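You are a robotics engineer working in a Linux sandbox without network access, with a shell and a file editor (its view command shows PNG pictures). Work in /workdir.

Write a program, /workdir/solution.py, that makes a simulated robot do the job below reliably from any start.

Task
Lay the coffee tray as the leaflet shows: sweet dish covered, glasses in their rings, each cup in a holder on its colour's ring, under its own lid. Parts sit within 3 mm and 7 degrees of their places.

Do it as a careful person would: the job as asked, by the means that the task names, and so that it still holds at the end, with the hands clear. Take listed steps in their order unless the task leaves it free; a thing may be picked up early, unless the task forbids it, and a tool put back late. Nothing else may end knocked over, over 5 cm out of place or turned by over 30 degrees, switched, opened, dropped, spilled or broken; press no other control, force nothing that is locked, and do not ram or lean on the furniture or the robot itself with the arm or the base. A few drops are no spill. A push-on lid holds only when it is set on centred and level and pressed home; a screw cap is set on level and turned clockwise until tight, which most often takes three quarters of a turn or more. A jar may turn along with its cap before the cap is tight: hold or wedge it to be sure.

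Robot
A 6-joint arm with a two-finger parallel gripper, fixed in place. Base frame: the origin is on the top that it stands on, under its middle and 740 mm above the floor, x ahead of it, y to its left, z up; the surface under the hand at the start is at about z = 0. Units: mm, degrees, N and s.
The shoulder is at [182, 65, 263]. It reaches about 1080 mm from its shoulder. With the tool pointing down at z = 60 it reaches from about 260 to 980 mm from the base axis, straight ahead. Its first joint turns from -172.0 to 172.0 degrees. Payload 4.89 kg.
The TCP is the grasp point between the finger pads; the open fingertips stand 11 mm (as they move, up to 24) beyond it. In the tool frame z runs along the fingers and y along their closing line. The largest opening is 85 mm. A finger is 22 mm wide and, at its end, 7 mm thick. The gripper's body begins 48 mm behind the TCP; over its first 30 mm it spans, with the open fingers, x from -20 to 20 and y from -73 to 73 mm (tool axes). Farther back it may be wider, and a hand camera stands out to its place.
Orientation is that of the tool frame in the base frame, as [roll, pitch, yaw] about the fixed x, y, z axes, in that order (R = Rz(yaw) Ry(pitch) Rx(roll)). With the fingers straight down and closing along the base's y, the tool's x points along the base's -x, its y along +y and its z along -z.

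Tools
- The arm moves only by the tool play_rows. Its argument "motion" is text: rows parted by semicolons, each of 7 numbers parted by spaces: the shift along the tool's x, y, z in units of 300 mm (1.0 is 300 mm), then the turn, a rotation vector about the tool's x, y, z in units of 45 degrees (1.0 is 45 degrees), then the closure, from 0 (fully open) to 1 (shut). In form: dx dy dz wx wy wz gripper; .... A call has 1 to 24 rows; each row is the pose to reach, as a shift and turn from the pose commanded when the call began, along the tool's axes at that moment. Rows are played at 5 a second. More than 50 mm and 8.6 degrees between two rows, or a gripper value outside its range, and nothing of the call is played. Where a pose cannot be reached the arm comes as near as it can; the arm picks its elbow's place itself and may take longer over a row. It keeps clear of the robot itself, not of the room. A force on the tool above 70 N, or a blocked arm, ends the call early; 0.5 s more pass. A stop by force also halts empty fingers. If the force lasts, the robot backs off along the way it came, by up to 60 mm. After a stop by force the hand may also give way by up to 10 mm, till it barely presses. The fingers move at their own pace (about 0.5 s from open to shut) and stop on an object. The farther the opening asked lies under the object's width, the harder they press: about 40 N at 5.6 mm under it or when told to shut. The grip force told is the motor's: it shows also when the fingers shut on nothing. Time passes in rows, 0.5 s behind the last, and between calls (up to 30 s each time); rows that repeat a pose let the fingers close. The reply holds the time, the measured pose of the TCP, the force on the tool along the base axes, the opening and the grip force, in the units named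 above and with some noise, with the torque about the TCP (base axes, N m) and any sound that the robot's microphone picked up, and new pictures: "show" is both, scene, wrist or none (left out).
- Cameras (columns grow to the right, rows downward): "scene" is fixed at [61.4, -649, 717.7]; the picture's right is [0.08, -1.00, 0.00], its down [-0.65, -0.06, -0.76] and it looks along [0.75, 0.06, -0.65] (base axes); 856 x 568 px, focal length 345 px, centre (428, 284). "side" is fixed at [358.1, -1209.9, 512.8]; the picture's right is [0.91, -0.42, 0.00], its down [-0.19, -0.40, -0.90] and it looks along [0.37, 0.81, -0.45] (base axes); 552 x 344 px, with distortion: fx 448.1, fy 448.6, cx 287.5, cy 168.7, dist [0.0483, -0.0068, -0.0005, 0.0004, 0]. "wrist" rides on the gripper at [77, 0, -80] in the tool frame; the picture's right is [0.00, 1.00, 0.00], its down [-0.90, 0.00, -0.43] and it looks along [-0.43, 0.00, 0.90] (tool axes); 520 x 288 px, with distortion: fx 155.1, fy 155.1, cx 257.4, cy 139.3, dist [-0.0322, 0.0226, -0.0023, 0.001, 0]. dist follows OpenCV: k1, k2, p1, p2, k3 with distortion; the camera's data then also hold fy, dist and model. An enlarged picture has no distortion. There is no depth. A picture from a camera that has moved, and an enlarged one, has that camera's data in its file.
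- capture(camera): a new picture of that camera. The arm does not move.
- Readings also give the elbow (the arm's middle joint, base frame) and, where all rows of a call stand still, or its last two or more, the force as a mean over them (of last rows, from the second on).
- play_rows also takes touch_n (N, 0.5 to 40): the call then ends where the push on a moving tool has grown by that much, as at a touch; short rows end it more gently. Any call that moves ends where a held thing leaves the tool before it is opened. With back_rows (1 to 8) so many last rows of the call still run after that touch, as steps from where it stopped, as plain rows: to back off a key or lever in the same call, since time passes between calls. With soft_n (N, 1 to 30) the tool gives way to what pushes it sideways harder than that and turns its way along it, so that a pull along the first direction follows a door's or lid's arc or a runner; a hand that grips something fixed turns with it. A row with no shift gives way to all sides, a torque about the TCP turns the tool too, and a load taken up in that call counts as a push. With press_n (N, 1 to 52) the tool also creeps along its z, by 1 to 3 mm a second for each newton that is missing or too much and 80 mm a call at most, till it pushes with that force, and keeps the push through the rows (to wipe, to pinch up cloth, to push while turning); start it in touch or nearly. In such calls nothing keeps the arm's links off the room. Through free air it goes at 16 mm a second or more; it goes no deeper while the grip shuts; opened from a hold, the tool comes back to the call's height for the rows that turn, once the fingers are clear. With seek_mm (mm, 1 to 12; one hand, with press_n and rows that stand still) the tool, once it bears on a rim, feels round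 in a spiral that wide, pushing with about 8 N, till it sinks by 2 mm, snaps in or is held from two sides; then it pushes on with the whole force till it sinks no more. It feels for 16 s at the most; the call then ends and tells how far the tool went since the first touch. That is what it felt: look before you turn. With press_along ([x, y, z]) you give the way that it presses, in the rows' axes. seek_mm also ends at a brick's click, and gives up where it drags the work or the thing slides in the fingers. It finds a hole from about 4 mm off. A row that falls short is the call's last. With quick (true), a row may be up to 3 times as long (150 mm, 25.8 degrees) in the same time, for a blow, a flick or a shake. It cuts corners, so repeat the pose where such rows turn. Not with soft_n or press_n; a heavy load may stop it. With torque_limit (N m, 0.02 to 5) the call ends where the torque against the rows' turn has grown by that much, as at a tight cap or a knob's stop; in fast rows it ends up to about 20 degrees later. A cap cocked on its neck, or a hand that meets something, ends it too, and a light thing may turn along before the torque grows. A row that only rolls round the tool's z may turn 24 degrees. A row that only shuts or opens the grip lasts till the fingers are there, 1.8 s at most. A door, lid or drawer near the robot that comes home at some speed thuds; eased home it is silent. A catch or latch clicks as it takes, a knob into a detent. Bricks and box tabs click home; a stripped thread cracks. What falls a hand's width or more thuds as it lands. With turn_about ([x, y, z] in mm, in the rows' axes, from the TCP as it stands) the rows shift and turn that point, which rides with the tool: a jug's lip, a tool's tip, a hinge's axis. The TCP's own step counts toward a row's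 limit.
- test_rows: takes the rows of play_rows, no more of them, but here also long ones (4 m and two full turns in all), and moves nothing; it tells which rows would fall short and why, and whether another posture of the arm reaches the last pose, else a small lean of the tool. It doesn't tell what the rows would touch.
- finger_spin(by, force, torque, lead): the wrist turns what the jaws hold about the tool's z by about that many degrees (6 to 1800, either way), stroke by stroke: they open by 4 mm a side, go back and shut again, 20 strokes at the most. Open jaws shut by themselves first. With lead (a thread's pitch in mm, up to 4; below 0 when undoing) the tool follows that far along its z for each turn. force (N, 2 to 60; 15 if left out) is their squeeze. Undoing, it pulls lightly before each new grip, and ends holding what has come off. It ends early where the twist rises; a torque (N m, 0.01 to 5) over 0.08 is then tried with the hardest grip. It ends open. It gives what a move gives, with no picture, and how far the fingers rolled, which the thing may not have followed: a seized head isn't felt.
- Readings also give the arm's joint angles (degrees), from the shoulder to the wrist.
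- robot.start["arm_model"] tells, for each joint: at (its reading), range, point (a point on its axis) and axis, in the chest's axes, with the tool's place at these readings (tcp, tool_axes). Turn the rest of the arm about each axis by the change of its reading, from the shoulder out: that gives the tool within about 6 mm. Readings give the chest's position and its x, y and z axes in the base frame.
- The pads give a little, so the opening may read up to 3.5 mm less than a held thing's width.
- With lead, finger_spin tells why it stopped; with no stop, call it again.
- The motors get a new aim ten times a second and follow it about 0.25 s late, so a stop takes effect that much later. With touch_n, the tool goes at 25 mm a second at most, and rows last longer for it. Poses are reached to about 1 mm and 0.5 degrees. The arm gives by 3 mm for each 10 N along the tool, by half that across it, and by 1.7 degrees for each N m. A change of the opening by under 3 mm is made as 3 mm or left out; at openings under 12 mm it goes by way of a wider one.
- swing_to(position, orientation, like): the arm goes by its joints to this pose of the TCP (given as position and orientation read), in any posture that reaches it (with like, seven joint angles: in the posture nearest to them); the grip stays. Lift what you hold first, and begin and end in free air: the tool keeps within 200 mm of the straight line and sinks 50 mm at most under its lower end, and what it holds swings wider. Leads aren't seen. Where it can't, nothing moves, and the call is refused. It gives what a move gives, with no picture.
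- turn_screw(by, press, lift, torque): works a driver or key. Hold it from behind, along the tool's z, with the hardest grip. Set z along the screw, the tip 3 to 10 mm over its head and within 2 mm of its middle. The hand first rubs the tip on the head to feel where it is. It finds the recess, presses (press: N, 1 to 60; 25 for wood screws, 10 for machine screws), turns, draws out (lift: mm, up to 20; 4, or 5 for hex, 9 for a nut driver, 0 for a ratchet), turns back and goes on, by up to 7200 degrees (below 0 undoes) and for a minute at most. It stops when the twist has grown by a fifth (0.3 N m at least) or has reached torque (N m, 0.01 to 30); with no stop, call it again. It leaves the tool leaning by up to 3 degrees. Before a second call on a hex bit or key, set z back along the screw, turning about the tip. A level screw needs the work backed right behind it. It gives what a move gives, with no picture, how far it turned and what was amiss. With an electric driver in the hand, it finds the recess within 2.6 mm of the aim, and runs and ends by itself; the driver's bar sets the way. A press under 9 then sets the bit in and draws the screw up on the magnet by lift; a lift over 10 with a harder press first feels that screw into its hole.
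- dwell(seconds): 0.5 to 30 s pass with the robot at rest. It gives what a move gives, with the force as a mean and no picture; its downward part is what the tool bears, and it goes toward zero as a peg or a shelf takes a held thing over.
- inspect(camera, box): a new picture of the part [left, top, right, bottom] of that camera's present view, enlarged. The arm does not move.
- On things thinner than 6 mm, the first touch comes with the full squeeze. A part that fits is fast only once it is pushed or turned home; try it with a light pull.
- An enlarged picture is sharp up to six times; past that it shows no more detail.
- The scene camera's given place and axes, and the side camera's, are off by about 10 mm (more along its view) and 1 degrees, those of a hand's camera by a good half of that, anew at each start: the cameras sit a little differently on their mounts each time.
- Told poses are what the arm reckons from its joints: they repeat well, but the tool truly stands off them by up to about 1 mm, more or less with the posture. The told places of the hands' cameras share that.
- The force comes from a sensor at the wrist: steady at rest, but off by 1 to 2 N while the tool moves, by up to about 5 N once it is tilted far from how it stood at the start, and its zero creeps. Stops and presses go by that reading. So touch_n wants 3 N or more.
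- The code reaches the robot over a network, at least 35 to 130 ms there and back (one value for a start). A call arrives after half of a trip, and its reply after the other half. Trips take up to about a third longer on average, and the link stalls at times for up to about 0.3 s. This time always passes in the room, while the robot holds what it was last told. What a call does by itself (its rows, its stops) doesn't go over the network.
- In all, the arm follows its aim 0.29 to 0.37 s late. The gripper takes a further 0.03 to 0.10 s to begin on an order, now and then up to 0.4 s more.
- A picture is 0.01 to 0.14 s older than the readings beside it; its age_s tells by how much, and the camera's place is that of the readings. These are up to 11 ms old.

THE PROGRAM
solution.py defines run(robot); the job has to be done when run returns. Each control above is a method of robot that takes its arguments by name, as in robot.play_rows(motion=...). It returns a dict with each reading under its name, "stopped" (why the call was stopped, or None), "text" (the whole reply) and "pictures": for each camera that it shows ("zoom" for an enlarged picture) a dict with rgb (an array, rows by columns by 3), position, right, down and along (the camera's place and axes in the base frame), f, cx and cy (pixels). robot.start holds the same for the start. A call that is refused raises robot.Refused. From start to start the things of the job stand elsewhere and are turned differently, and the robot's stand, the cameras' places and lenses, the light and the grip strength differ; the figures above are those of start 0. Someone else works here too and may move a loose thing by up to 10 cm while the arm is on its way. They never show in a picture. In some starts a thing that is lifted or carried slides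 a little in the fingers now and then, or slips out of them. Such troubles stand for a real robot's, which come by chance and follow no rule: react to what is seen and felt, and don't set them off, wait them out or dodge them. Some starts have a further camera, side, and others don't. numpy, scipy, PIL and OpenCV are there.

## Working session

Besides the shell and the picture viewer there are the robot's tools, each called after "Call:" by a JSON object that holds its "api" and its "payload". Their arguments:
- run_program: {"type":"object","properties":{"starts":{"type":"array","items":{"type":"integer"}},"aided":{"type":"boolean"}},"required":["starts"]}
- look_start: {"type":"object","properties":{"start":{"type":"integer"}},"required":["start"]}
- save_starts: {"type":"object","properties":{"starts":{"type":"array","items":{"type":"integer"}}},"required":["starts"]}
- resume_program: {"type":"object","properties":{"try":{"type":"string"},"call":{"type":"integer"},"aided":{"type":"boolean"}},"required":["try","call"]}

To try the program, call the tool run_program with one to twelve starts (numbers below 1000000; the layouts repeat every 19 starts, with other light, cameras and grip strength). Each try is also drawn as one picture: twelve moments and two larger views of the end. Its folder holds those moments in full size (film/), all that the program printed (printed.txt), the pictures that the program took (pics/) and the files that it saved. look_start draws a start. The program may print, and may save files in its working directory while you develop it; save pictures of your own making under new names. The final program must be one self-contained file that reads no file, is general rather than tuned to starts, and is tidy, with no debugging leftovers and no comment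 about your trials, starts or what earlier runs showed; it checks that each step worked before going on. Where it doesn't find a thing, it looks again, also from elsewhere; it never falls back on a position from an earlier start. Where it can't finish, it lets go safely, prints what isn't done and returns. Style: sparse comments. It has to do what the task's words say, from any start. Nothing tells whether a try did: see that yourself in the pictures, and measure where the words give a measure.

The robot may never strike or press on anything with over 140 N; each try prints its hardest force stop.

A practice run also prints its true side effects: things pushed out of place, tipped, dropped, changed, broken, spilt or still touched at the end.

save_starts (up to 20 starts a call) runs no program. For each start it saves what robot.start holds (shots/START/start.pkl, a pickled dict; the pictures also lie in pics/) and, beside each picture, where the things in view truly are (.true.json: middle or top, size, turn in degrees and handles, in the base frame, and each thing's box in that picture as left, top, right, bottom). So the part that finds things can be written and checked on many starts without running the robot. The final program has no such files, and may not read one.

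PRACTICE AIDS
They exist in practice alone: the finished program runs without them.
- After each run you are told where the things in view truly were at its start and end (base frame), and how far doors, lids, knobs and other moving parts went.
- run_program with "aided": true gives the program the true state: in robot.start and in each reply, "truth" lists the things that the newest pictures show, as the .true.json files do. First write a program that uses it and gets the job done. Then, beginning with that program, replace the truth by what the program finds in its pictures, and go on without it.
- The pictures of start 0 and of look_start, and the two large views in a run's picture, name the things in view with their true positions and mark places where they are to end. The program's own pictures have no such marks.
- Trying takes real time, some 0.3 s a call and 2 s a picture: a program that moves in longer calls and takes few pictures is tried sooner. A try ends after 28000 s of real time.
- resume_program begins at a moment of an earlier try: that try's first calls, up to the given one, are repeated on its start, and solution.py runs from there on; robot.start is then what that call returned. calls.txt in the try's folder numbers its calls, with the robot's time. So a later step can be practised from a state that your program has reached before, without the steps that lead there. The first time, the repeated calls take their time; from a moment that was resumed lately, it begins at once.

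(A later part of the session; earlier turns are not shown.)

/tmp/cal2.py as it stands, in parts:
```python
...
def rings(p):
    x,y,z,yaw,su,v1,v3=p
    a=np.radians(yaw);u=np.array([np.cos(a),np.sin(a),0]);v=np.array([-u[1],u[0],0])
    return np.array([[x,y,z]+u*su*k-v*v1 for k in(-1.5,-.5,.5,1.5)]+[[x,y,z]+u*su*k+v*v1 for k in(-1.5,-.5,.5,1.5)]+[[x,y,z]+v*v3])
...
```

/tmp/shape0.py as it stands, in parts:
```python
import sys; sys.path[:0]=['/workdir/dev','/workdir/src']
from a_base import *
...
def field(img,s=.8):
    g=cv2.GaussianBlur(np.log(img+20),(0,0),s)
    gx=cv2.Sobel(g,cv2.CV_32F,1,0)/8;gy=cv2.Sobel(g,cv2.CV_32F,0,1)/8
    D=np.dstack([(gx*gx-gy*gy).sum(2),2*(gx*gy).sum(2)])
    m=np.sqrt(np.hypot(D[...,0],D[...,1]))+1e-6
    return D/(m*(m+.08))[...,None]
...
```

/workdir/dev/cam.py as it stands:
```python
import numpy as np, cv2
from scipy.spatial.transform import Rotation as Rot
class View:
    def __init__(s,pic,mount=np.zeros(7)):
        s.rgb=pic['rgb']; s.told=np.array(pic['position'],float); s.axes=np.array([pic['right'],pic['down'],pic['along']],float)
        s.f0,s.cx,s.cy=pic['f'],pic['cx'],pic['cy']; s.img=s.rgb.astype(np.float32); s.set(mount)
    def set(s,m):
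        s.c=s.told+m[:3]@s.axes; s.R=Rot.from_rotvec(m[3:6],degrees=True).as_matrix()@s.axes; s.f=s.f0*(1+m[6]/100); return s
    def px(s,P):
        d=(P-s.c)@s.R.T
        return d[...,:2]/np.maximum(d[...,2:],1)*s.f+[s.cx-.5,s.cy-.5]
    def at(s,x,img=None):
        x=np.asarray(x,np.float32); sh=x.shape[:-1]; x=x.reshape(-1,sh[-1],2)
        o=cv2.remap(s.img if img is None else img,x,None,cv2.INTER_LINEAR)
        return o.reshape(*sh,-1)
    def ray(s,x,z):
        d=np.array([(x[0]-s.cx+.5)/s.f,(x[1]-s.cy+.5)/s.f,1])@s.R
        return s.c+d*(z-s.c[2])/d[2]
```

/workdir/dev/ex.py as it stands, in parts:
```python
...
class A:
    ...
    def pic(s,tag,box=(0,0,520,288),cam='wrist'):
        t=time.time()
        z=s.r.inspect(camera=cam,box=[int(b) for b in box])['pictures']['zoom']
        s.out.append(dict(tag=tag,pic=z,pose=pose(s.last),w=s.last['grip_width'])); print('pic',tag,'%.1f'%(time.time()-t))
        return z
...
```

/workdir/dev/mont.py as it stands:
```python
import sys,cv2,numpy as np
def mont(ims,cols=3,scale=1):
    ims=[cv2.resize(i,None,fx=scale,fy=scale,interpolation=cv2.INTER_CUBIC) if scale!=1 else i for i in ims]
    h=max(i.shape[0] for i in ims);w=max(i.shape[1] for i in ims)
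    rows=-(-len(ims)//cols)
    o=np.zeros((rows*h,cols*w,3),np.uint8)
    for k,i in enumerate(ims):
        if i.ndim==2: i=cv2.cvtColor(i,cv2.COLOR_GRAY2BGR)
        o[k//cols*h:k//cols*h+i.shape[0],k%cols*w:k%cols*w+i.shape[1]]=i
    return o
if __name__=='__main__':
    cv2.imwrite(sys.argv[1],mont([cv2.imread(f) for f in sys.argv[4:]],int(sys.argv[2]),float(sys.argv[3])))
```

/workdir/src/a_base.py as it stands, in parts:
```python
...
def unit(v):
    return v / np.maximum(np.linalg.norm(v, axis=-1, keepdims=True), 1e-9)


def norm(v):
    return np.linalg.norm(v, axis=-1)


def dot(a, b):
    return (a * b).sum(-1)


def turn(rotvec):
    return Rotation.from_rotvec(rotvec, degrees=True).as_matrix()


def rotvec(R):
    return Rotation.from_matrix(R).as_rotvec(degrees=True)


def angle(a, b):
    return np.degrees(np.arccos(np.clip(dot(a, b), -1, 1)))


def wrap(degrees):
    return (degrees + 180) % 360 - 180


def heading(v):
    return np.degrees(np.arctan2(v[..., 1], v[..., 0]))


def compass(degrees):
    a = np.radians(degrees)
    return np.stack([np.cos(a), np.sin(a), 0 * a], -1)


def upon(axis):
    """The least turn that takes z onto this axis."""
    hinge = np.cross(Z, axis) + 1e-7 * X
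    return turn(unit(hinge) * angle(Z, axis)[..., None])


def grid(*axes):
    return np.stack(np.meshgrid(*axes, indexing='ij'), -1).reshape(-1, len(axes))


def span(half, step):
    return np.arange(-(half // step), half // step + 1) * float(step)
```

View /tmp/m.png

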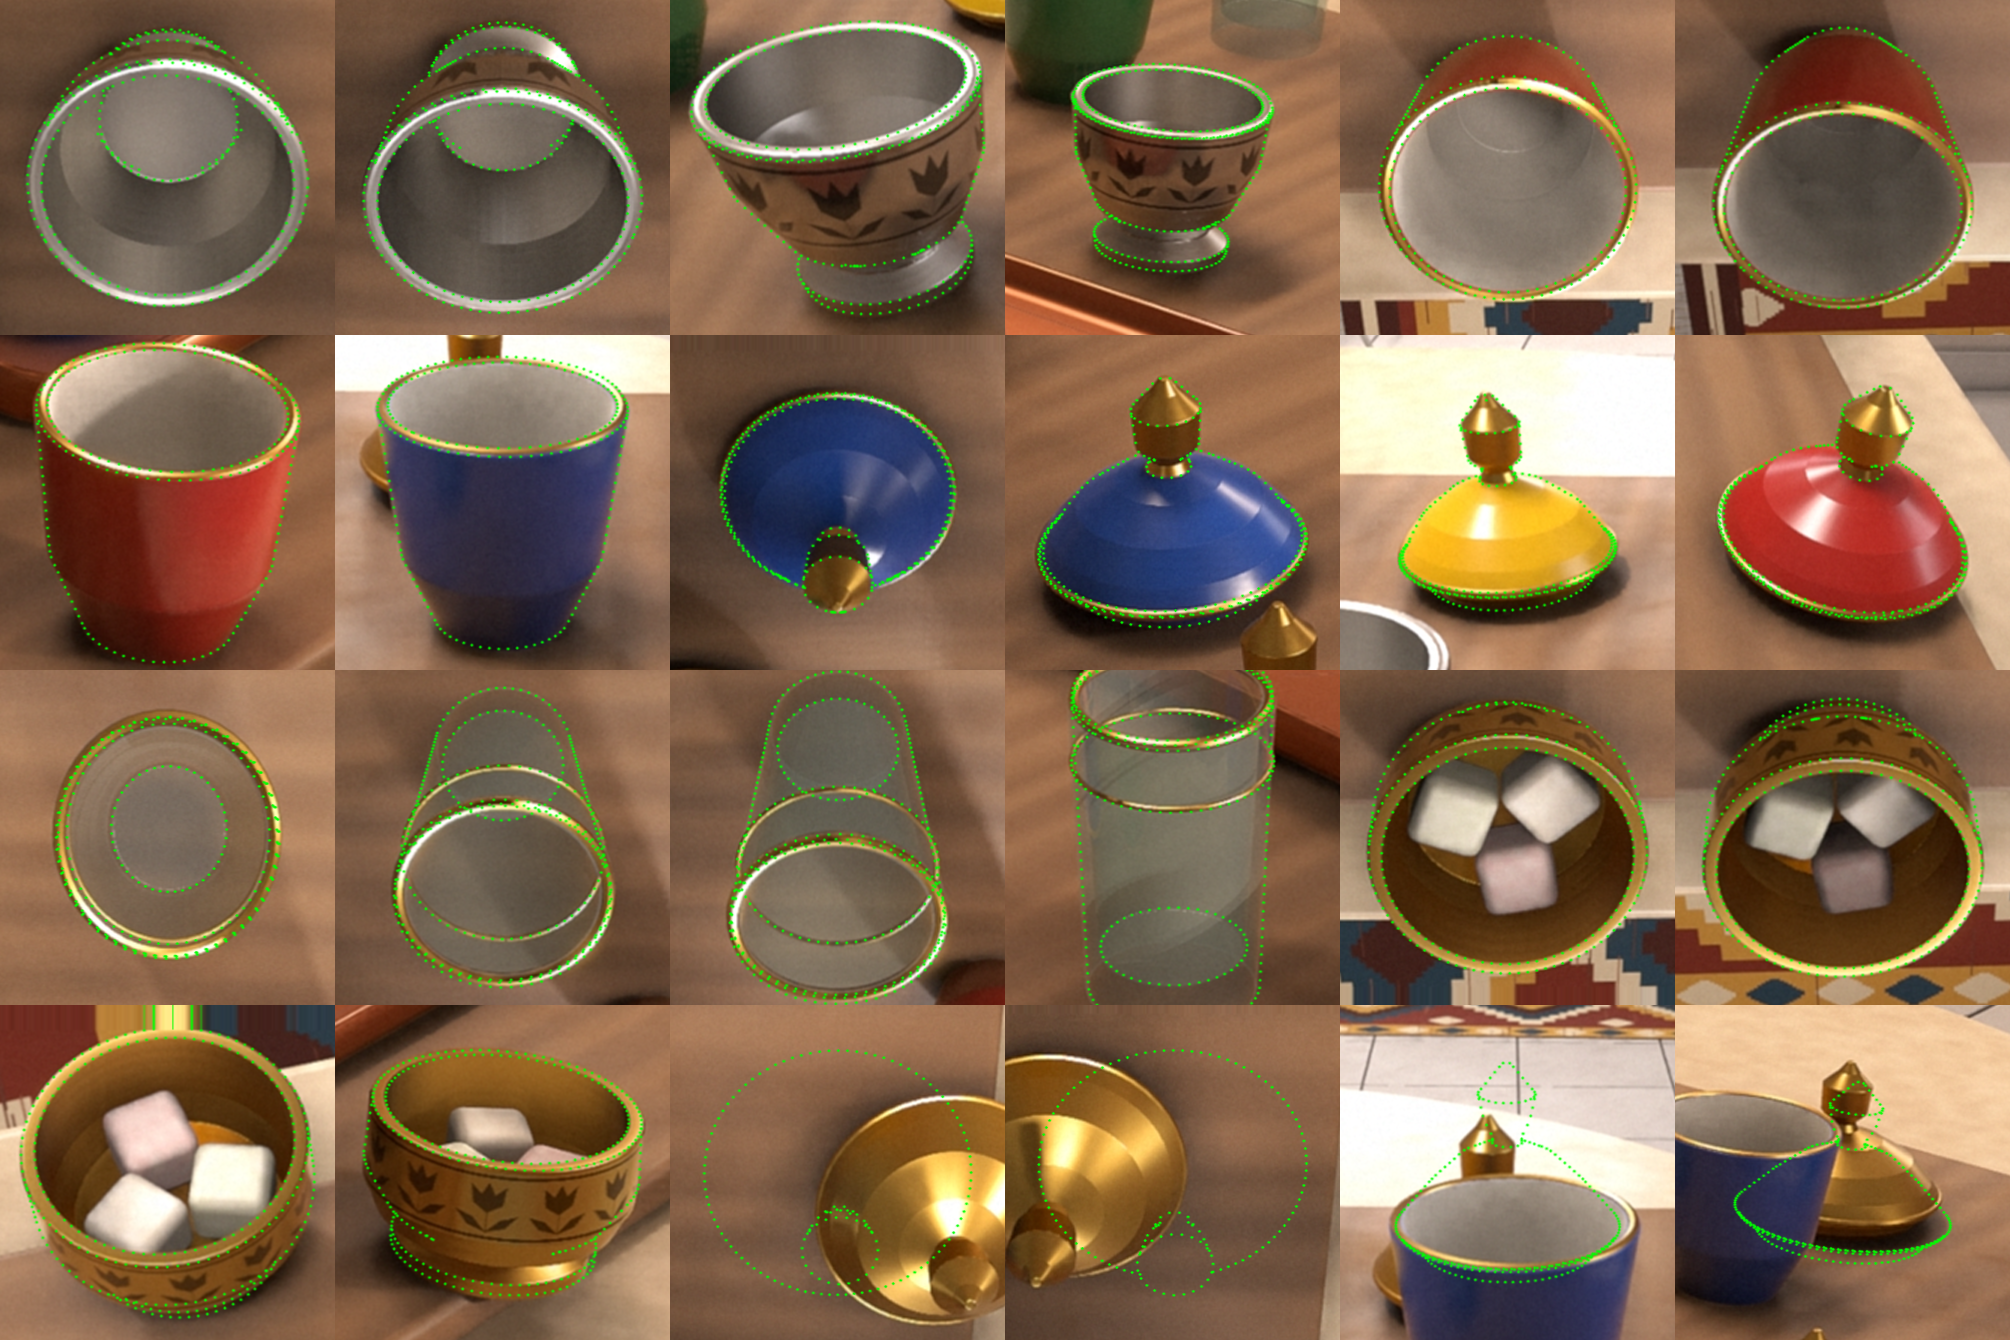

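```bash
cd /workdir; cat > /tmp/leaf.py <<'E'
import sys; sys.path[:0]=['/workdir/dev','/workdir/src','/tmp']
from shape0 import *
import pickle,json
from mont import mont
np.set_printoptions(suppress=True,precision=1,linewidth=200)
def corners(q,c,yaw):
    u=compass(yaw+q[:,2]);v=np.cross(Z,u);b=c+q[:,:1]*compass(yaw)+q[:,1:2]*compass(yaw+90)
    up=v*np.sin(np.radians(q[:,5:6]))+Z*np.cos(np.radians(q[:,5:6]))
    return np.stack([b-u*q[:,3:4]/2,b+u*q[:,3:4]/2,b+u*q[:,3:4]/2+up*q[:,4:5],b-u*q[:,3:4]/2+up*q[:,4:5]],1)
def score(w,F,C):
    x=w.px(C);y=np.roll(x,-1,1);t=unit(y-x);n=np.stack([t[...,1]**2-t[...,0]**2,-2*t[...,0]*t[...,1]],-1)
    P=x[:,:,None]+(y-x)[:,:,None]*np.linspace(.02,.98,25)[:,None]
    return (w.at(P.reshape(len(C),100,2),F).reshape(len(C),4,25,2)*n[:,:,None]).sum(-1).mean((1,2))
L=[];rng=np.random.default_rng(0)
for s in range(19):
    d=pickle.load(open(f'/workdir/shots/{s}/start.pkl','rb'));tr=json.load(open(f'/workdir/shots/{s}/pics/000_scene.true.json'))['things'][0]
    c=np.array([*tr['centre'][:2],0]);yaw=tr['yaw'];w=View(d['pictures']['scene']);F=field(w.img)
    g=grid(span(150,8),span(80,6)+190,span(24,2));q=np.c_[g,np.tile([430,310,27],(len(g),1))]
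    Fb=cv2.GaussianBlur(F,(0,0),2.5)
    sc=np.concatenate([score(w,Fb,corners(k,c,yaw)) for k in np.array_split(q,10)])
    best=[]
    for m in q[np.argsort(-sc)[:5]]:
        sg=np.array([8,8,2,10,10,2.])
        for it in range(14):
            q=m+rng.normal(size=(400,6))*sg;sc=score(w,cv2.GaussianBlur(F,(0,0),max(.5,2.5-it*.25)),corners(q,c,yaw));e=q[np.argsort(-sc)[:30]];m=e.mean(0);sg=.5*sg+.5*e.std(0)
        best.append((sc.max(),m))
    sc,m=max(best,key=lambda b:b[0]);print(s,tr['centre'],m,round(sc,2))
    im=w.rgb[...,::-1].copy();cv2.polylines(im,[w.px(corners(m[None],c,yaw))[0].astype(np.int32)],True,(0,255,0),2);L.append(im)
cv2.imwrite('/tmp/m.png',mont(L,5,.45))
E
python3 /tmp/leaf.py; cat > /tmp/a.py <<'E'
import json,numpy as np
A=[];D=[]
for s in range(19):
    th=json.load(open(f'/workdir/shots/{s}/pics/000_scene.true.json'))['things']
    tr=th[0];a=np.radians(tr['yaw']);R=np.array([[np.cos(a),np.sin(a)],[-np.sin(a),np.cos(a)]])
    P=np.array([R@(np.array(t['centre'][:2])-tr['centre'][:2]) for t in th[1:]]);A.append(P)
    d=np.linalg.norm(P[:,None]-P,axis=2)+np.eye(len(P))*999;D.append(d.min())
A=np.vstack(A);print(A.min(0),A.max(0),np.round(D))
E
python3 /tmp/a.py
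```

```text
0 [689.0, -350.0, 19.0] [ 25.7 168.8   1.  423.1 304.9  30.2] 0.53
1 [548.0, -279.0, 19.0] [ -2.9 144.2  -0.4 413.2 303.   30.7] 0.58
2 [689.0, -350.0, 19.0] [ 13.7 170.1 -11.1 452.6 308.9  31.1] 0.57
3 [725.0, -315.0, 19.0] [ 10.5 172.1  10.3 409.2 299.3  29.7] 0.55
4 [654.0, -244.0, 19.0] [ -5.2 158.9  -4.  413.7 298.3  29.7] 0.62
5 [654.0, -315.0, 19.0] [ -2.2 138.3  -0.5 423.1 285.9  28.5] 0.26
6 [689.0, -279.0, 19.0] [-20.6 156.2  -0.6 407.5 289.5  29.2] 0.49
7 [654.0, -315.0, 19.0] [ 11.  139.6  -0.7 424.  305.4  30.9] 0.74
8 [725.0, -315.0, 19.0] [ 31.5 180.1   7.7 438.1 306.4  29.7] 0.53
9 [635.0, -310.0, 19.0] [-93.5 141.3   0.5 395.3 282.   21.2] 0.73
10 [583.0, -315.0, 19.0] [  1.5 177.   -0.5 413.1 311.   28.4] 0.67
11 [654.0, -315.0, 19.0] [ 10.3 155.8  -3.6 428.7 282.7  29. ] 0.26
12 [619.0, -279.0, 19.0] [ 23.8 158.   -0.2 438.8 312.1  29.3] 0.59
13 [654.0, -315.0, 19.0] [ -2.8 149.7  -0.4 426.7 309.9  29.2] 0.66
14 [654.0, -244.0, 19.0] [ 11.8 150.7  -1.7 420.1 283.8  29.8] 0.48
15 [725.0, -244.0, 19.0] [  2.2 151.8  -1.9 420.8 303.4  30.3] 0.56
16 [689.0, -350.0, 19.0] [ 13.7 160.1   0.7 433.3 303.3  30.9] 0.54
17 [654.0, -244.0, 19.0] [ 14.1 161.6   4.  420.1 290.4  29.9] 0.44
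18 [619.0, -209.0, 19.0] [-22.1 181.8   4.5 400.6 296.3  28.9] 0.75
[-418.60721446 -183.14065633] [415.77878734 197.28279195] [81. 48. 85. 73. 65. 80. 72. 86. 74. 71. 78. 74. 86. 77. 83. 70. 66. 79.
 78.]
```

View /tmp/m.png

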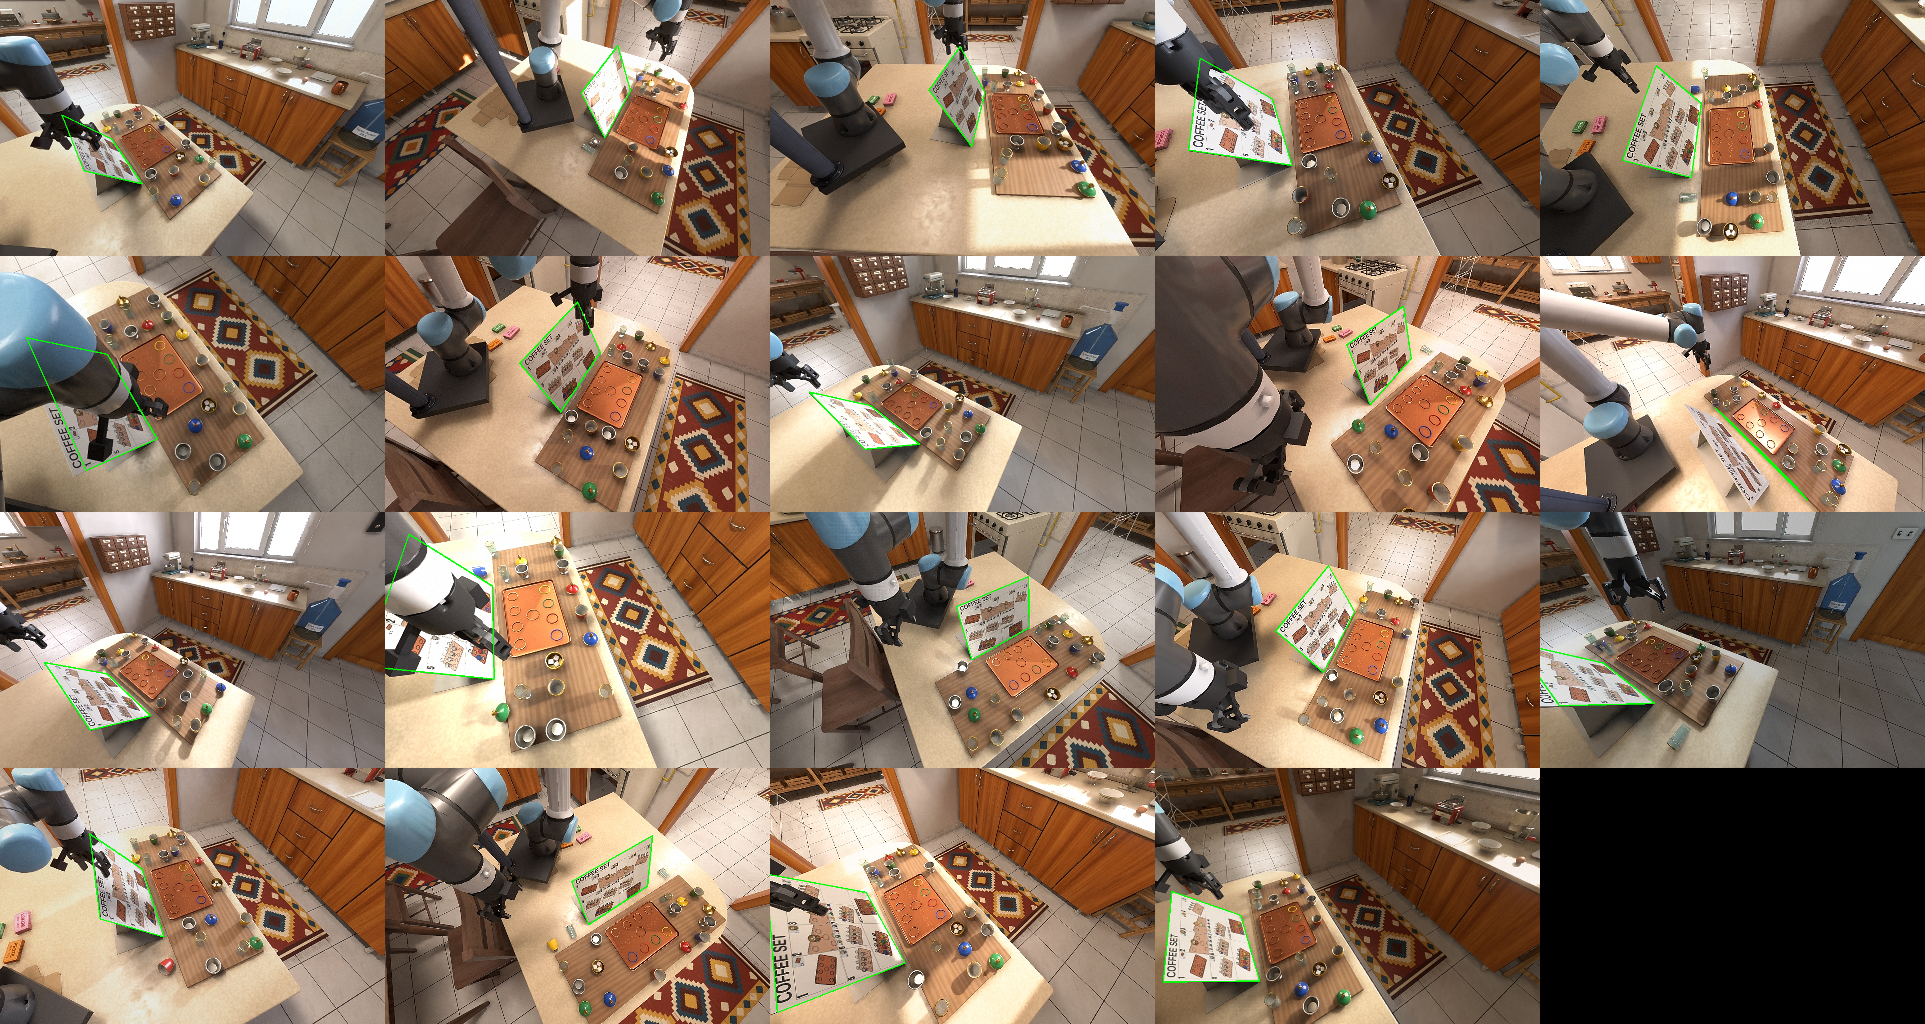

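```bash
cd /workdir; cat > /tmp/a.py <<'E'
import sys; sys.path.insert(0,'dev')
import pickle,cv2
from mont import mont
from cam import *
o=pickle.load(open('runs/004_start12/out.pkl','rb'))['out']
p,m=pickle.load(open('/tmp/cal.pkl','rb'))
c=np.array([619,-279.,0]); u=np.array([.7071,.7071,0]); v=np.array([-.7071,.7071,0])
U,V=np.meshgrid(np.arange(-520,520,.6667),np.arange(250,-250,-.6667))
w=View(o[1]['pic'],m)
im=w.at(w.px(c+U[...,None]*u+V[...,None]*v+[0,0,12])).astype(np.uint8)[...,::-1].copy()
for a in range(-500,501,50):
    for b in range(-200,201,50): cv2.drawMarker(im,(int((a+520)*1.5),int((250-b)*1.5)),(255,255,0),cv2.MARKER_CROSS,7)
cv2.imwrite('/tmp/m.png',im)
E
python3 /tmp/a.py
```

```text
(no output)
```

View /tmp/m.png

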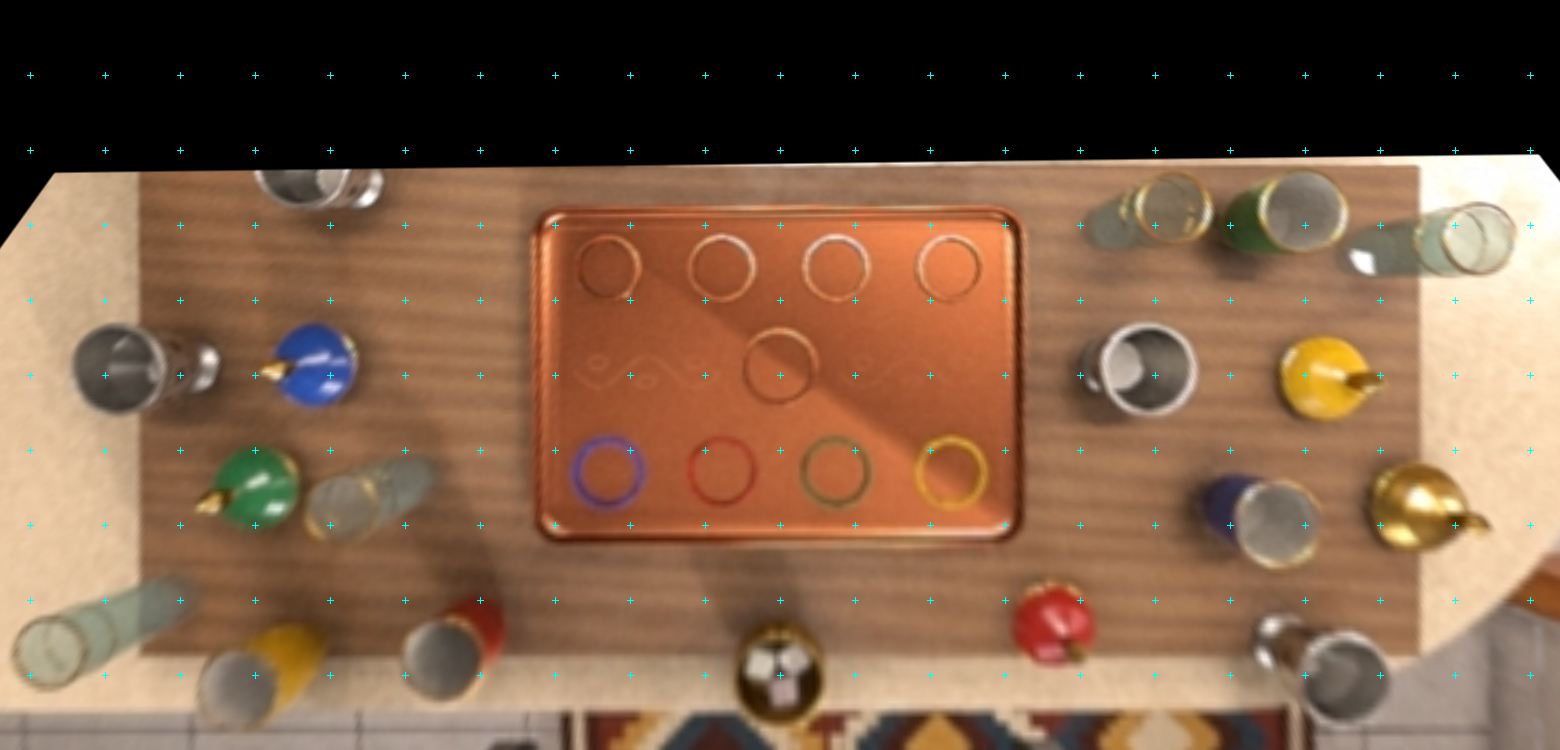

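```bash
cd /workdir; cat > src/b_parts.py <<'E'
from a_base import *  # DEV


# ---------------------------------------------------------------- the parts

class Lathe:
    """A turned part. Its outline runs from the foot outward, up, and back to the axis.

    Each corner is (radius, height, stuff of the face that ends there); `lines` are the
    corners that show as a line, `beads` further rings. `grip` is the height at which it is
    taken and how far the fingertips may reach past that; `rests` the tilts at which it lies.
    """
    CELL, BELOW = 0.25, 60

    def __init__(self, outline, lines, grip, rests, beads=(), clear=False):
        self.rz = np.array([c[:2] for c in outline], float)
        self.stuff = [c[2] for c in outline[1:]]
        self.lines, self.beads, self.clear, self.rests = lines, beads, clear, rests
        self.grip_z, self.grip_depth = grip
        self.radius, self.height = self.rz.max(0)
        self.normal = unit(np.diff(self.rz, axis=0))[:, ::-1] * [1, -1]
        self.outer = self.rz[:self.rz[:, 1].argmax() + 1]
        self.width = 2 * self.outer[abs(self.outer[:, 1] - self.grip_z) < 5, 0].max()
        self.solid = ndimage.binary_erosion(self._fill(self.rz), iterations=2, border_value=1)
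        full = self._fill(np.vstack([self.outer, [0, self.height]]))
        gaps = ndimage.distance_transform_edt(~full) - ndimage.distance_transform_edt(full)
        self.gaps = (gaps * self.CELL).astype(np.float32)
        ring = compass(np.arange(0, 360, 30.))
        self.hull = np.vstack([ring * r + z * Z for r, z in self.outer[1:]])

    def _fill(self, rz):
        mask = np.zeros((760, 400), np.uint8)
        cv2.fillPoly(mask, [np.round((rz + [0, self.BELOW]) / self.CELL).astype(np.int32)], 1)
        return mask > 0

    def _cell(self, r, z):
        return (np.clip((z + self.BELOW) / self.CELL + .5, 0, 759).astype(int),
                np.minimum(r / self.CELL + .5, 399).astype(int))

    def gap(self, r, z):
        return self.gaps[self._cell(r, z)]

    def hides(self, points, eye, first=1.5, last=70):
        ray = points[:, None] + unit(eye - points)[:, None] * np.arange(first, last, 1.2)[:, None]
        return self.solid[self._cell(norm(ray[..., :2]), ray[..., 2])].any(1)

    def contour(self, eye, step):
        """Points and tangents of the edges that are seen from `eye`, in the part's frame."""
        points, tangents = [], []

        def circle(r):
            return compass(np.linspace(0, 360, max(4, int(6.3 * r / step)), endpoint=False))

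        for k, (r, z) in enumerate(self.rz[1:-1], 1):
            e = circle(r)
            p = e * r + z * Z
            a, b = (dot(e * n[0] + n[1] * Z, eye - p) > 0 for n in self.normal[k - 1:k + 1])
            keep = (a | self.clear) | b if k in self.lines else a != b
            points.append(p[keep])
            tangents.append(np.cross(Z, e)[keep])
        for r, z in self.beads:
            points.append(circle(r) * r + z * Z)
            tangents.append(np.cross(Z, circle(r)))
        for a, b, n in zip(self.rz, self.rz[1:], self.normal):
            count = round(norm(b - a) / step)
            cos = (a[0] - n[1] * (eye[2] - a[1]) / n[0]) / (norm(eye[:2]) + 1e-6) if n[0] > .05 else 2
            if abs(cos) < 1 and count:
                q = a + (b - a) * ((np.arange(count) + .5) / count)[:, None]
                for e in compass(heading(eye) + np.degrees(np.arccos(cos)) * np.array([-1, 1])):
                    points.append(q[:, :1] * e + q[:, 1:] * Z)
                    tangents.append(np.tile(unit((b - a)[0] * e + (b - a)[1] * Z), (count, 1)))
        points, tangents = np.vstack(points), np.vstack(tangents)
        keep = self.clear | ~self.hides(points, eye)
        return points[keep], tangents[keep]

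    def surface(self, eye, stuff):
        """Points on the faces of this stuff that are seen from `eye`."""
        points = [np.zeros((0, 3))]
        for a, b, n, s in zip(self.rz, self.rz[1:], self.normal, self.stuff):
            count = max(1, round(norm(b - a) / 3.5))
            for r, z in a + (b - a) * ((np.arange(count) + .5) / count)[:, None] if s == stuff else ():
                e = compass(np.linspace(0, 360, int(1.8 * r) + 1, endpoint=False))
                p = e * r + z * Z
                points.append(p[dot(e * n[0] + n[1] * Z, unit(eye - p)) > .15])
        points = np.vstack(points)
        return points[~self.hides(points, eye)]


SHAPES = {
    'dish': Lathe([(0, 0, ''), (21.8, 0, ''), (21.8, 2.7, ''), (18.7, 7, 'gold'), (24.2, 11, 'gold'),
                   (29.4, 20.5, 'gold'), (29.2, 34.2, 'gold'), (26.2, 34.2, 'gold'), (26.4, 21, 'gold'),
                   (20, 11, ''), (0, 11, 'white')], lines=(2, 6, 7), grip=(29, 9), rests=()),
    'cover': Lathe([(0, 0, ''), (24.5, 0, ''), (24.5, 5, ''), (29.6, 5.2, ''), (30.7, 6.3, ''), (29.4, 7.3, ''),
                    (22, 16.5, 'gold'), (13, 23.8, 'gold'), (4.3, 27.6, 'gold'), (3.6, 30, ''), (6.8, 33, ''),
                    (7.3, 40.3, 'gold'), (1.2, 47, 'gold'), (0, 47, '')],
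                   lines=(4, 5, 8, 11), grip=(37, 6.5), rests=(23, 122)),
    'glass': Lathe([(0, 0, ''), (17.4, 0, ''), (20.3, 64.8, 'glass'), (19.2, 66.3, ''), (18.1, 65.2, ''),
                    (14.8, 9, 'glass'), (0, 9, 'glass')],
                   lines=(2, 4, 5), grip=(61, 15), rests=(87.5,), beads=[(20.1, 51)], clear=True),
    'holder': Lathe([(0, 0, ''), (18.4, 0, ''), (18.6, 3, ''), (13, 8, 'steel'), (13.3, 9, ''), (19, 13.3, ''),
                     (25.4, 27.5, ''), (27.4, 43.5, ''), (26.2, 45, ''), (24.7, 44.2, ''), (22.5, 28, 'steel'),
                     (15.9, 11.3, 'steel'), (0, 11.3, 'steel')],
                    lines=(2, 7, 9, 11), grip=(42, 13), rests=(77,)),
    'cup': Lathe([(0, 0, ''), (14.8, 0, ''), (21.7, 15.7, 'paint'), (25.2, 46.7, 'paint'), (24.2, 48, ''),
                  (23, 47.2, ''), (19.5, 16, 'white'), (13, 3, 'white'), (0, 3, 'white')],
                 lines=(3, 5), grip=(46, 9), rests=(83.5, 66)),
    'lid': Lathe([(0, 0, ''), (21, 0, ''), (21.2, 5, ''), (26.1, 5.1, ''), (27.1, 6.2, ''), (25.9, 7.2, ''),
                  (20.5, 15.3, 'paint'), (12.5, 21.6, 'paint'), (4.4, 24.6, 'paint'), (3.3, 27.4, ''),
                  (6.4, 29.8, ''), (6.9, 37.3, 'gold'), (1.4, 43.4, 'gold'), (0, 43.4, '')],
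                 lines=(4, 5, 8, 11), grip=(34, 6.5), rests=(25, 124)),
}
COLOURS = ('blue', 'red', 'green', 'yellow')


@dataclass(eq=False)
class Part:
    kind: str
    foot: np.ndarray
    axis: np.ndarray
    colour: str = ''
    match: float = 0.

    @property
    def shape(self):
        return SHAPES[self.kind]

    @property
    def name(self):
        return f'{self.colour} {self.kind}'.strip()

    @property
    def middle(self):
        return self.at(self.shape.height / 2)

    @property
    def tilt(self):
        return angle(self.axis, Z)

    @property
    def hull(self):
        return self.shape.hull @ upon(self.axis).T + self.foot

    def at(self, height):
        return self.foot + height * self.axis

    def gap(self, points):
        z = (points - self.foot) @ self.axis
        return self.shape.gap(norm(points - self.foot - z[..., None] * self.axis), z)

    def carried(self, source, target):
        """This part, moved as a hand that goes from one pose to the other would move it."""
        R = target.R @ source.R.T
        return replace(self, foot=target.p + R @ (self.foot - source.p), axis=R @ self.axis)


@dataclass(eq=False)
class Pose:
    """One pose, or a stack of them."""
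    p: np.ndarray
    R: np.ndarray

    @staticmethod
    def level(p, yaw):
        return Pose(np.array(p, float), turn(yaw * Z))

    @staticmethod
    def join(poses):
        return Pose(np.vstack([a.p for a in poses]), np.vstack([a.R.reshape(-1, 3, 3) for a in poses]))

    def __getitem__(self, k):
        return Pose(self.p[k], self.R[k])

    def __len__(self):
        return len(self.p)

    def world(self, local):
        if self.p.ndim == 1:
            return self.p + np.asarray(local) @ self.R.T
        return self.p[:, None] + local @ self.R.transpose(0, 2, 1)

    def local(self, points):
        return (points - self.p) @ self.R

    def shifted(self, by):
        return Pose(self.p + by, self.R)

    def backed(self, by):
        return self.shifted(-by * self.R[..., 2])


# The tray's frame lies in the middle of its floor, y toward the row of glasses.
BOARD_Z, TRAY_Z, RING_Z = 12., 15., 1.5
RINGS = np.array([(u, v, RING_Z) for v in (-63., 70.8) for u in (-112.3, -37.4, 37.4, 112.3)] + [(0, 6.6, RING_Z)])
RING_RADII = [21.2] * 4 + [19.9] * 4 + [23.4]
TRAY_HALF = np.array([160., 110.])
# The leaflet's frame lies in the middle of its lower edge, y toward its back.
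LEAFLET = np.array([(-210, 0, 0), (210, 0, 0), (210, 149, 258), (-210, 149, 258)], float)
E
cat > src/c_arm.py <<'E'
from b_parts import *  # DEV


# ---------------------------------------------------------------- the arm

SHOULDER = np.array([60., 0, 263])
UPPER_ARM, FOREARM, SIDESTEP, WRIST, HAND = 425., 392., 134., 100., 242.
JOINTS_FROM = np.array([-165, -88, 20, -55, 28, -168])
JOINTS_TO = np.array([165, 105, 155, 215, 152, 168])
OPENING = 85.
DOWN = np.diag([-1., 1, -1])
ROW_MM, ROW_DEG = 45., 8.


def hand_pose(yaw, lean):
    """Fingers down, leaning toward `yaw`; the camera is on the side away from `yaw`."""
    return turn(np.multiply.outer(yaw, Z)) @ turn(np.multiply.outer(lean, -Y)) @ DOWN


def fingertip(opening):
    return np.sqrt(57.5 ** 2 - (opening / 2 - 5.5) ** 2) - 33


def solve_arm(poses):
    """Joint angles for a stack of tool poses, and balls (centres, radii) round the arm's links."""
    z = poses.R[..., 2]
    hub = poses.p - HAND * z
    w = hub - SHOULDER
    q1 = heading(w) - np.degrees(np.arcsin(np.minimum(SIDESTEP / norm(w[:, :2]), 1)))
    ahead, left = compass(q1), compass(q1 + 90)
    link = unit(np.cross(z, left))
    wrist = hub - WRIST * link - SIDESTEP * left
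    a, b = dot(wrist - SHOULDER, ahead), wrist[:, 2] - SHOULDER[2]
    q3 = np.arccos(np.clip((a * a + b * b - UPPER_ARM ** 2 - FOREARM ** 2) / (2 * UPPER_ARM * FOREARM), -1, 1))
    q2 = np.arctan2(a, b) - np.arctan2(FOREARM * np.sin(q3), UPPER_ARM + FOREARM * np.cos(q3))
    q4 = (q2 + q3 - np.arctan2(-link[:, 2], dot(link, ahead)) + 1.4) % (2 * np.pi) - 1.4
    q6 = np.arctan2(dot(link, poses.R[..., 1]), -dot(link, poses.R[..., 0]))
    joints = np.c_[q1, np.degrees(np.c_[q2, q3, q4]), angle(z, left), np.degrees(q6)]
    elbow = SHOULDER + UPPER_ARM * (np.sin(q2)[:, None] * ahead + np.cos(q2)[:, None] * Z)
    balls = [(SHOULDER + t * (elbow - SHOULDER) + 138 * left, 56) for t in (.4, .55, .7, .85)]
    balls += [(elbow + s * left, 62) for s in (0, 70, 140)]
    balls += [(elbow + t * (wrist - elbow) + 7 * left, 46) for t in np.arange(.1, 1, .1)]
    balls += [(wrist + s * left, 46) for s in (-5, 45, 90, 134)]
    balls += [(hub - s * link, 44) for s in (115, 50, 0)] + [(hub + s * z, 44) for s in (-15, 45, 90)]
    return joints, np.stack([c for c, _ in balls], 1), np.array([r for _, r in balls], float)


def reachable(joints):
    return ((joints > JOINTS_FROM) & (joints < JOINTS_TO)).all(-1)


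def finger_points(opening):
    half, tip = opening / 2, fingertip(opening)
    return np.array([(x, s * (half + y), tip - z) for x in (-11, -5.5, 0, 5.5, 11) for s in (-1, 1)
                     for y, z in ((0, 0), (7, 0), (0, 8), (8, 12), (0, 18), (11, 24), (0, 36), (16, 34))])


def hand_balls(opening):
    half, tip = opening / 2, fingertip(opening)
    balls = [(x, s * (half + y), tip - z, r) for x in (-7, 7) for s in (-1, 1)
             for y, z, r in ((10, 45, 9), (24, 51, 9))]
    balls += [(x, y, -64, 16) for x in (-5, 5) for y in (-57, -30, 0, 30, 57)]
    balls += [(0, y, -88, 22) for y in (-45, 45)] + [(0, 0, -95, 40), (0, 0, -128, 46)]
    balls += [(82, 0, -92, 30), (58, 0, -112, 22)]
    balls = np.array(balls, float)
    return balls[:, :3], balls[:, 3]


def hand_blocks(opening):
    """Convex pieces of the gripper, as far as it shows in the hand's camera."""
    half, tip = opening / 2, fingertip(opening)
    pieces = [[(12, half - 1, tip + 1), (12, half + 9, tip + 1), (12, half - 1, tip - 40), (14, half + 18, tip - 38)],
              [(20, half, tip - 38), (20, half + 33, tip - 44), (20, 75, -85), (20, 6, -62)],
              [(22, 0, -47), (22, 30, -47), (38, 0, -85), (38, 38, -85)]]
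    return [np.array([(x * sx, y * sy, z) for x, y, z in piece for sx in (-1, 1)])
            for piece in pieces for sy in (-1, 1)]


def sweep(a, b, swing=None, mm=ROW_MM, degrees=ROW_DEG):
    """Poses along the straight way from a to b, turning by `swing` about the vertical."""
    if swing is None:
        swing = wrap(heading(b.R[:, 1]) - heading(a.R[:, 1]))
    rest = rotvec(a.R.T @ turn(-swing * Z) @ b.R)
    count = max(1, int(np.ceil(max(norm(b.p - a.p) / mm, (abs(swing) + norm(rest)) / degrees))))
    t = np.arange(1, count + 1)[:, None] / count
    return Pose(a.p + t * (b.p - a.p), turn(t * swing * Z) @ a.R @ turn(t * rest))


def swing_within_range(a, b):
    """The turn about the vertical from a to b that doesn't run the last joint into its stop."""
    joints = solve_arm(Pose.join([a, b]))[0]
    rough = (joints[1, 0] - joints[0, 0]) - (joints[1, 5] - joints[0, 5])
    return rough + wrap(heading(b.R[:, 1]) - heading(a.R[:, 1]) - rough)


class Room:
    """What is known to be in the way: table, board, tray, leaflet and the parts."""

    def __init__(self):
        self.tray = self.board = self.leaflet = None
        self.board_half = np.zeros(2)
        self.parts = []

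    @staticmethod
    def _outside(frame, half, points):
        d = abs(frame.local(points)[..., :2]) - half
        return norm(np.maximum(d, 0)) + np.minimum(d.max(-1), 0)

    def floor(self, points):
        on_board = self._outside(self.board, self.board_half, points) < 0
        return np.where(self._outside(self.tray, TRAY_HALF, points) < 0, self.tray.p[2], BOARD_Z * on_board)

    def _fixed_gap(self, points):
        z = points[..., 2]

        def block(outside, top):
            return np.where(outside > 0, np.hypot(outside, np.maximum(z - top, 0)), z - top)

        gap = np.minimum(z, block(norm(points[..., :2]) - 250, 50))
        if self.board:
            gap = np.minimum(gap, block(self._outside(self.board, self.board_half, points), BOARD_Z))
        if self.tray:
            outside = self._outside(self.tray, TRAY_HALF, points)
            gap = np.minimum(gap, block(outside, self.tray.p[2] + 3))
            gap = np.minimum(gap, block(abs(outside + 4) - 4, self.tray.p[2] + 10))
        if self.leaflet:
            u, v, h = np.moveaxis(self.leaflet.local(points), -1, 0)
            half, depth, top = LEAFLET[2]
            front = (h * depth - v * top) / np.hypot(depth, top)
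            section = np.maximum.reduce([front, h - top, v - depth - 25, -v])
            beside = abs(u) - half
            gap = np.minimum(gap, np.where(beside > 0, np.hypot(beside, np.maximum(section, 0)), section) - 6)
        return gap

    def gap(self, points, without=()):
        gap = self._fixed_gap(points)
        for part in self.parts:
            if part not in without:
                near = norm(points - part.middle) < 95
                gap[near] = np.minimum(gap[near], part.gap(points[near]))
        return gap

    def clearance(self, poses, opening, without=(), load=None):
        """For each pose the least gap between the robot (and its load) and the room; -99 out of reach."""
        joints, links, radii = solve_arm(poses)
        ok = reachable(joints)
        result = np.full(len(poses), -99.)
        if ok.any():
            poses, links = poses[ok], links[ok]
            centres, sizes = hand_balls(opening)
            hand = poses.world(centres)
            points = finger_points(opening) if load is None else np.vstack([finger_points(opening), load])
            own = norm(hand[:, :, None] - links[:, None, 4:16]) - sizes[:, None] - radii[4:16]
            column = norm(hand[..., :2] - SHOULDER[:2]) - sizes - 190
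            result[ok] = np.minimum.reduce([
                (self.gap(links, without) - radii).min(1) - 8, (self.gap(hand, without) - sizes).min(1) - 2,
                self.gap(poses.world(points), without).min(1), own.min((1, 2)) - 10, column.min(1)])
        return result

    def passable(self, corners, opening, without=(), load=None, margin=12.):
        """Whether the way through these poses is clear; near its ends it may be as tight as they are."""
        way = Pose.join([corners[0]] + [sweep(a, b, swing_within_range(a, b), 14, 5)
                                        for a, b in zip(corners, corners[1:])])
        joints = solve_arm(way)[0]
        if not reachable(joints[1:]).all() or abs(np.diff(joints, axis=0)).max() > 25:
            return False
        gaps = self.clearance(way, opening, without, load)
        needed = np.minimum.reduce([np.full(len(way), margin),
                                    gaps[0] - 1.5 + .1 * np.maximum(norm(way.p - way.p[0]) - 30, 0),
                                    gaps[-1] - 1.5 + .1 * np.maximum(norm(way.p - way.p[-1]) - 30, 0)])
        return gaps[-1] > 0 and (gaps >= needed).all()

    def route(self, start, goal, opening, without=(), load=None):
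        """Corners of a clear way from start to goal, or None."""
        def lifted(pose, height):
            return pose.shifted(max(0, height - pose.p[2]) * Z)

        def detours():
            yield []
            level = max(start.p[2], goal.p[2])
            for rise in (0, 30, 70):
                yield [lifted(start, level + rise), lifted(goal, level + rise)]
            rng = np.random.default_rng(0)
            for k in range(160):
                p = (start.p + goal.p) / 2 + rng.normal(size=3) * [1, 1, 0] * (60 + k)
                p[2] = rng.uniform(min(level, 200), max(level, 160) + 20 + 2 * k)
                ends = [lifted(a, a.p[2] + rng.choice([0, 40, 120, 250])) for a in (start, goal)]
                via = sweep(start, goal, swing_within_range(start, goal), 14, 5).R
                R = hand_pose(heading(p) + rng.uniform(-70, 70), 0.) if k % 3 == 2 and load is None \
                    else via[rng.integers(len(via))]
                yield [ends[0], Pose(p, R), ends[1]]

        for middle in detours():
            corners = [start]
            for pose in middle + [goal]:
                if pose is goal or min(norm(pose.p - goal.p), norm(pose.p - corners[-1].p)) > 1:
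                    corners.append(pose)
            if self.passable(corners, opening, without, load):
                return corners
        return None


class Trouble(Exception):
    """A step didn't go as planned; the job looks again and retries."""


class Arm:
    def __init__(self, robot):
        self.robot = robot
        self.reading = robot.start
        self.aim = self.pose
        self.opening = self.width

    @property
    def pose(self):
        R = Rotation.from_euler('xyz', self.reading['orientation'], degrees=True).as_matrix()
        return Pose(np.array(self.reading['position'], float), R)

    @property
    def width(self):
        return self.reading['grip_width']

    def play(self, poses, **options):
        """Plays the poses as rows. Returns why the arm stopped early, or None."""
        closure = np.clip(1 - self.opening / OPENING, 0, 1)
        for first in range(0, len(poses), 24):
            rows = poses[first:first + 24]
            table = np.c_[self.aim.local(rows.p) / 300, rotvec(self.aim.R.T @ rows.R) / 45, [closure] * len(rows)]
            motion = ';'.join(' '.join(f'{v:.6f}' for v in row) for row in table)
            self.reading = self.robot.play_rows(motion=motion, **options)
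            self.aim, stopped = rows[-1], self.reading['stopped']
            miss = max(norm(self.pose.p - self.aim.p) / 2.5, norm(rotvec(self.pose.R.T @ self.aim.R)))
            if stopped or miss > 1:
                self.aim = self.pose
            if stopped or miss > 3:
                return stopped or 'the arm fell short'
        return None

    def follow(self, corners, mm=ROW_MM):
        rows = []
        for a, b in zip([self.aim] + corners, corners):
            rows += [sweep(a, b, swing_within_range(a, b), mm), b]
        stopped = self.play(Pose.join(rows))
        if stopped:
            raise Trouble(stopped)

    def feel(self, goal, mm, force):
        """Goes toward the goal in rows of `mm` till it touches something. Returns why it stopped."""
        return self.play(sweep(self.aim, goal, mm=mm), touch_n=force)

    def grip(self, opening):
        self.opening = float(np.clip(opening, 0, OPENING))
        self.play(Pose.join([self.aim] * 3))
E
cat > /tmp/a.py <<'E'
import sys; sys.path[:0]=['/workdir/src']
from c_arm import *
r=Room(); r.leaflet=Pose.level([619+.707*(12-160),-279+.707*(12+160),0],45)
P=Pose(np.array([[650.0,-310.1,139.8]]),Rotation.from_euler('xyz',[[-179.8,-50.9,-60.4]],degrees=True).as_matrix())
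j,l,ra=solve_arm(P);print(j,(r.gap(l)-ra).round(),r.clearance(P,85))
print(fingertip(85),fingertip(0),{k:s.width for k,s in SHAPES.items()})
E
python3 /tmp/a.py
```

```text
Traceback (most recent call last):
  File "/tmp/a.py", line 2, in <module>
    from c_arm import *
  File "/workdir/src/c_arm.py", line 1, in <module>
    from b_parts import *  # DEV
    ^^^^^^^^^^^^^^^^^^^^^
  File "/workdir/src/b_parts.py", line 90, in <module>
    'dish': Lathe([(0, 0, ''), (21.8, 0, ''), (21.8, 2.7, ''), (18.7, 7, 'gold'), (24.2, 11, 'gold'),
            ~~~~~^^^^^^^^^^^^^^^^^^^^^^^^^^^^^^^^^^^^^^^^^^^^^^^^^^^^^^^^^^^^^^^^^^^^^^^^^^^^^^^^^^^^
  File "/workdir/src/b_parts.py", line 23, in __init__
    self.width = 2 * self.outer[abs(self.outer[:, 1] - self.grip_z) < 5, 0].max()
                     ~~~~~~~~~~~~~~~~~~~~~~~~~~~~~~~~~~~~~~~~~~~~~~~~~~~~~~~~~~^^
ValueError: zero-size array to reduction operation maximum which has no identity
```

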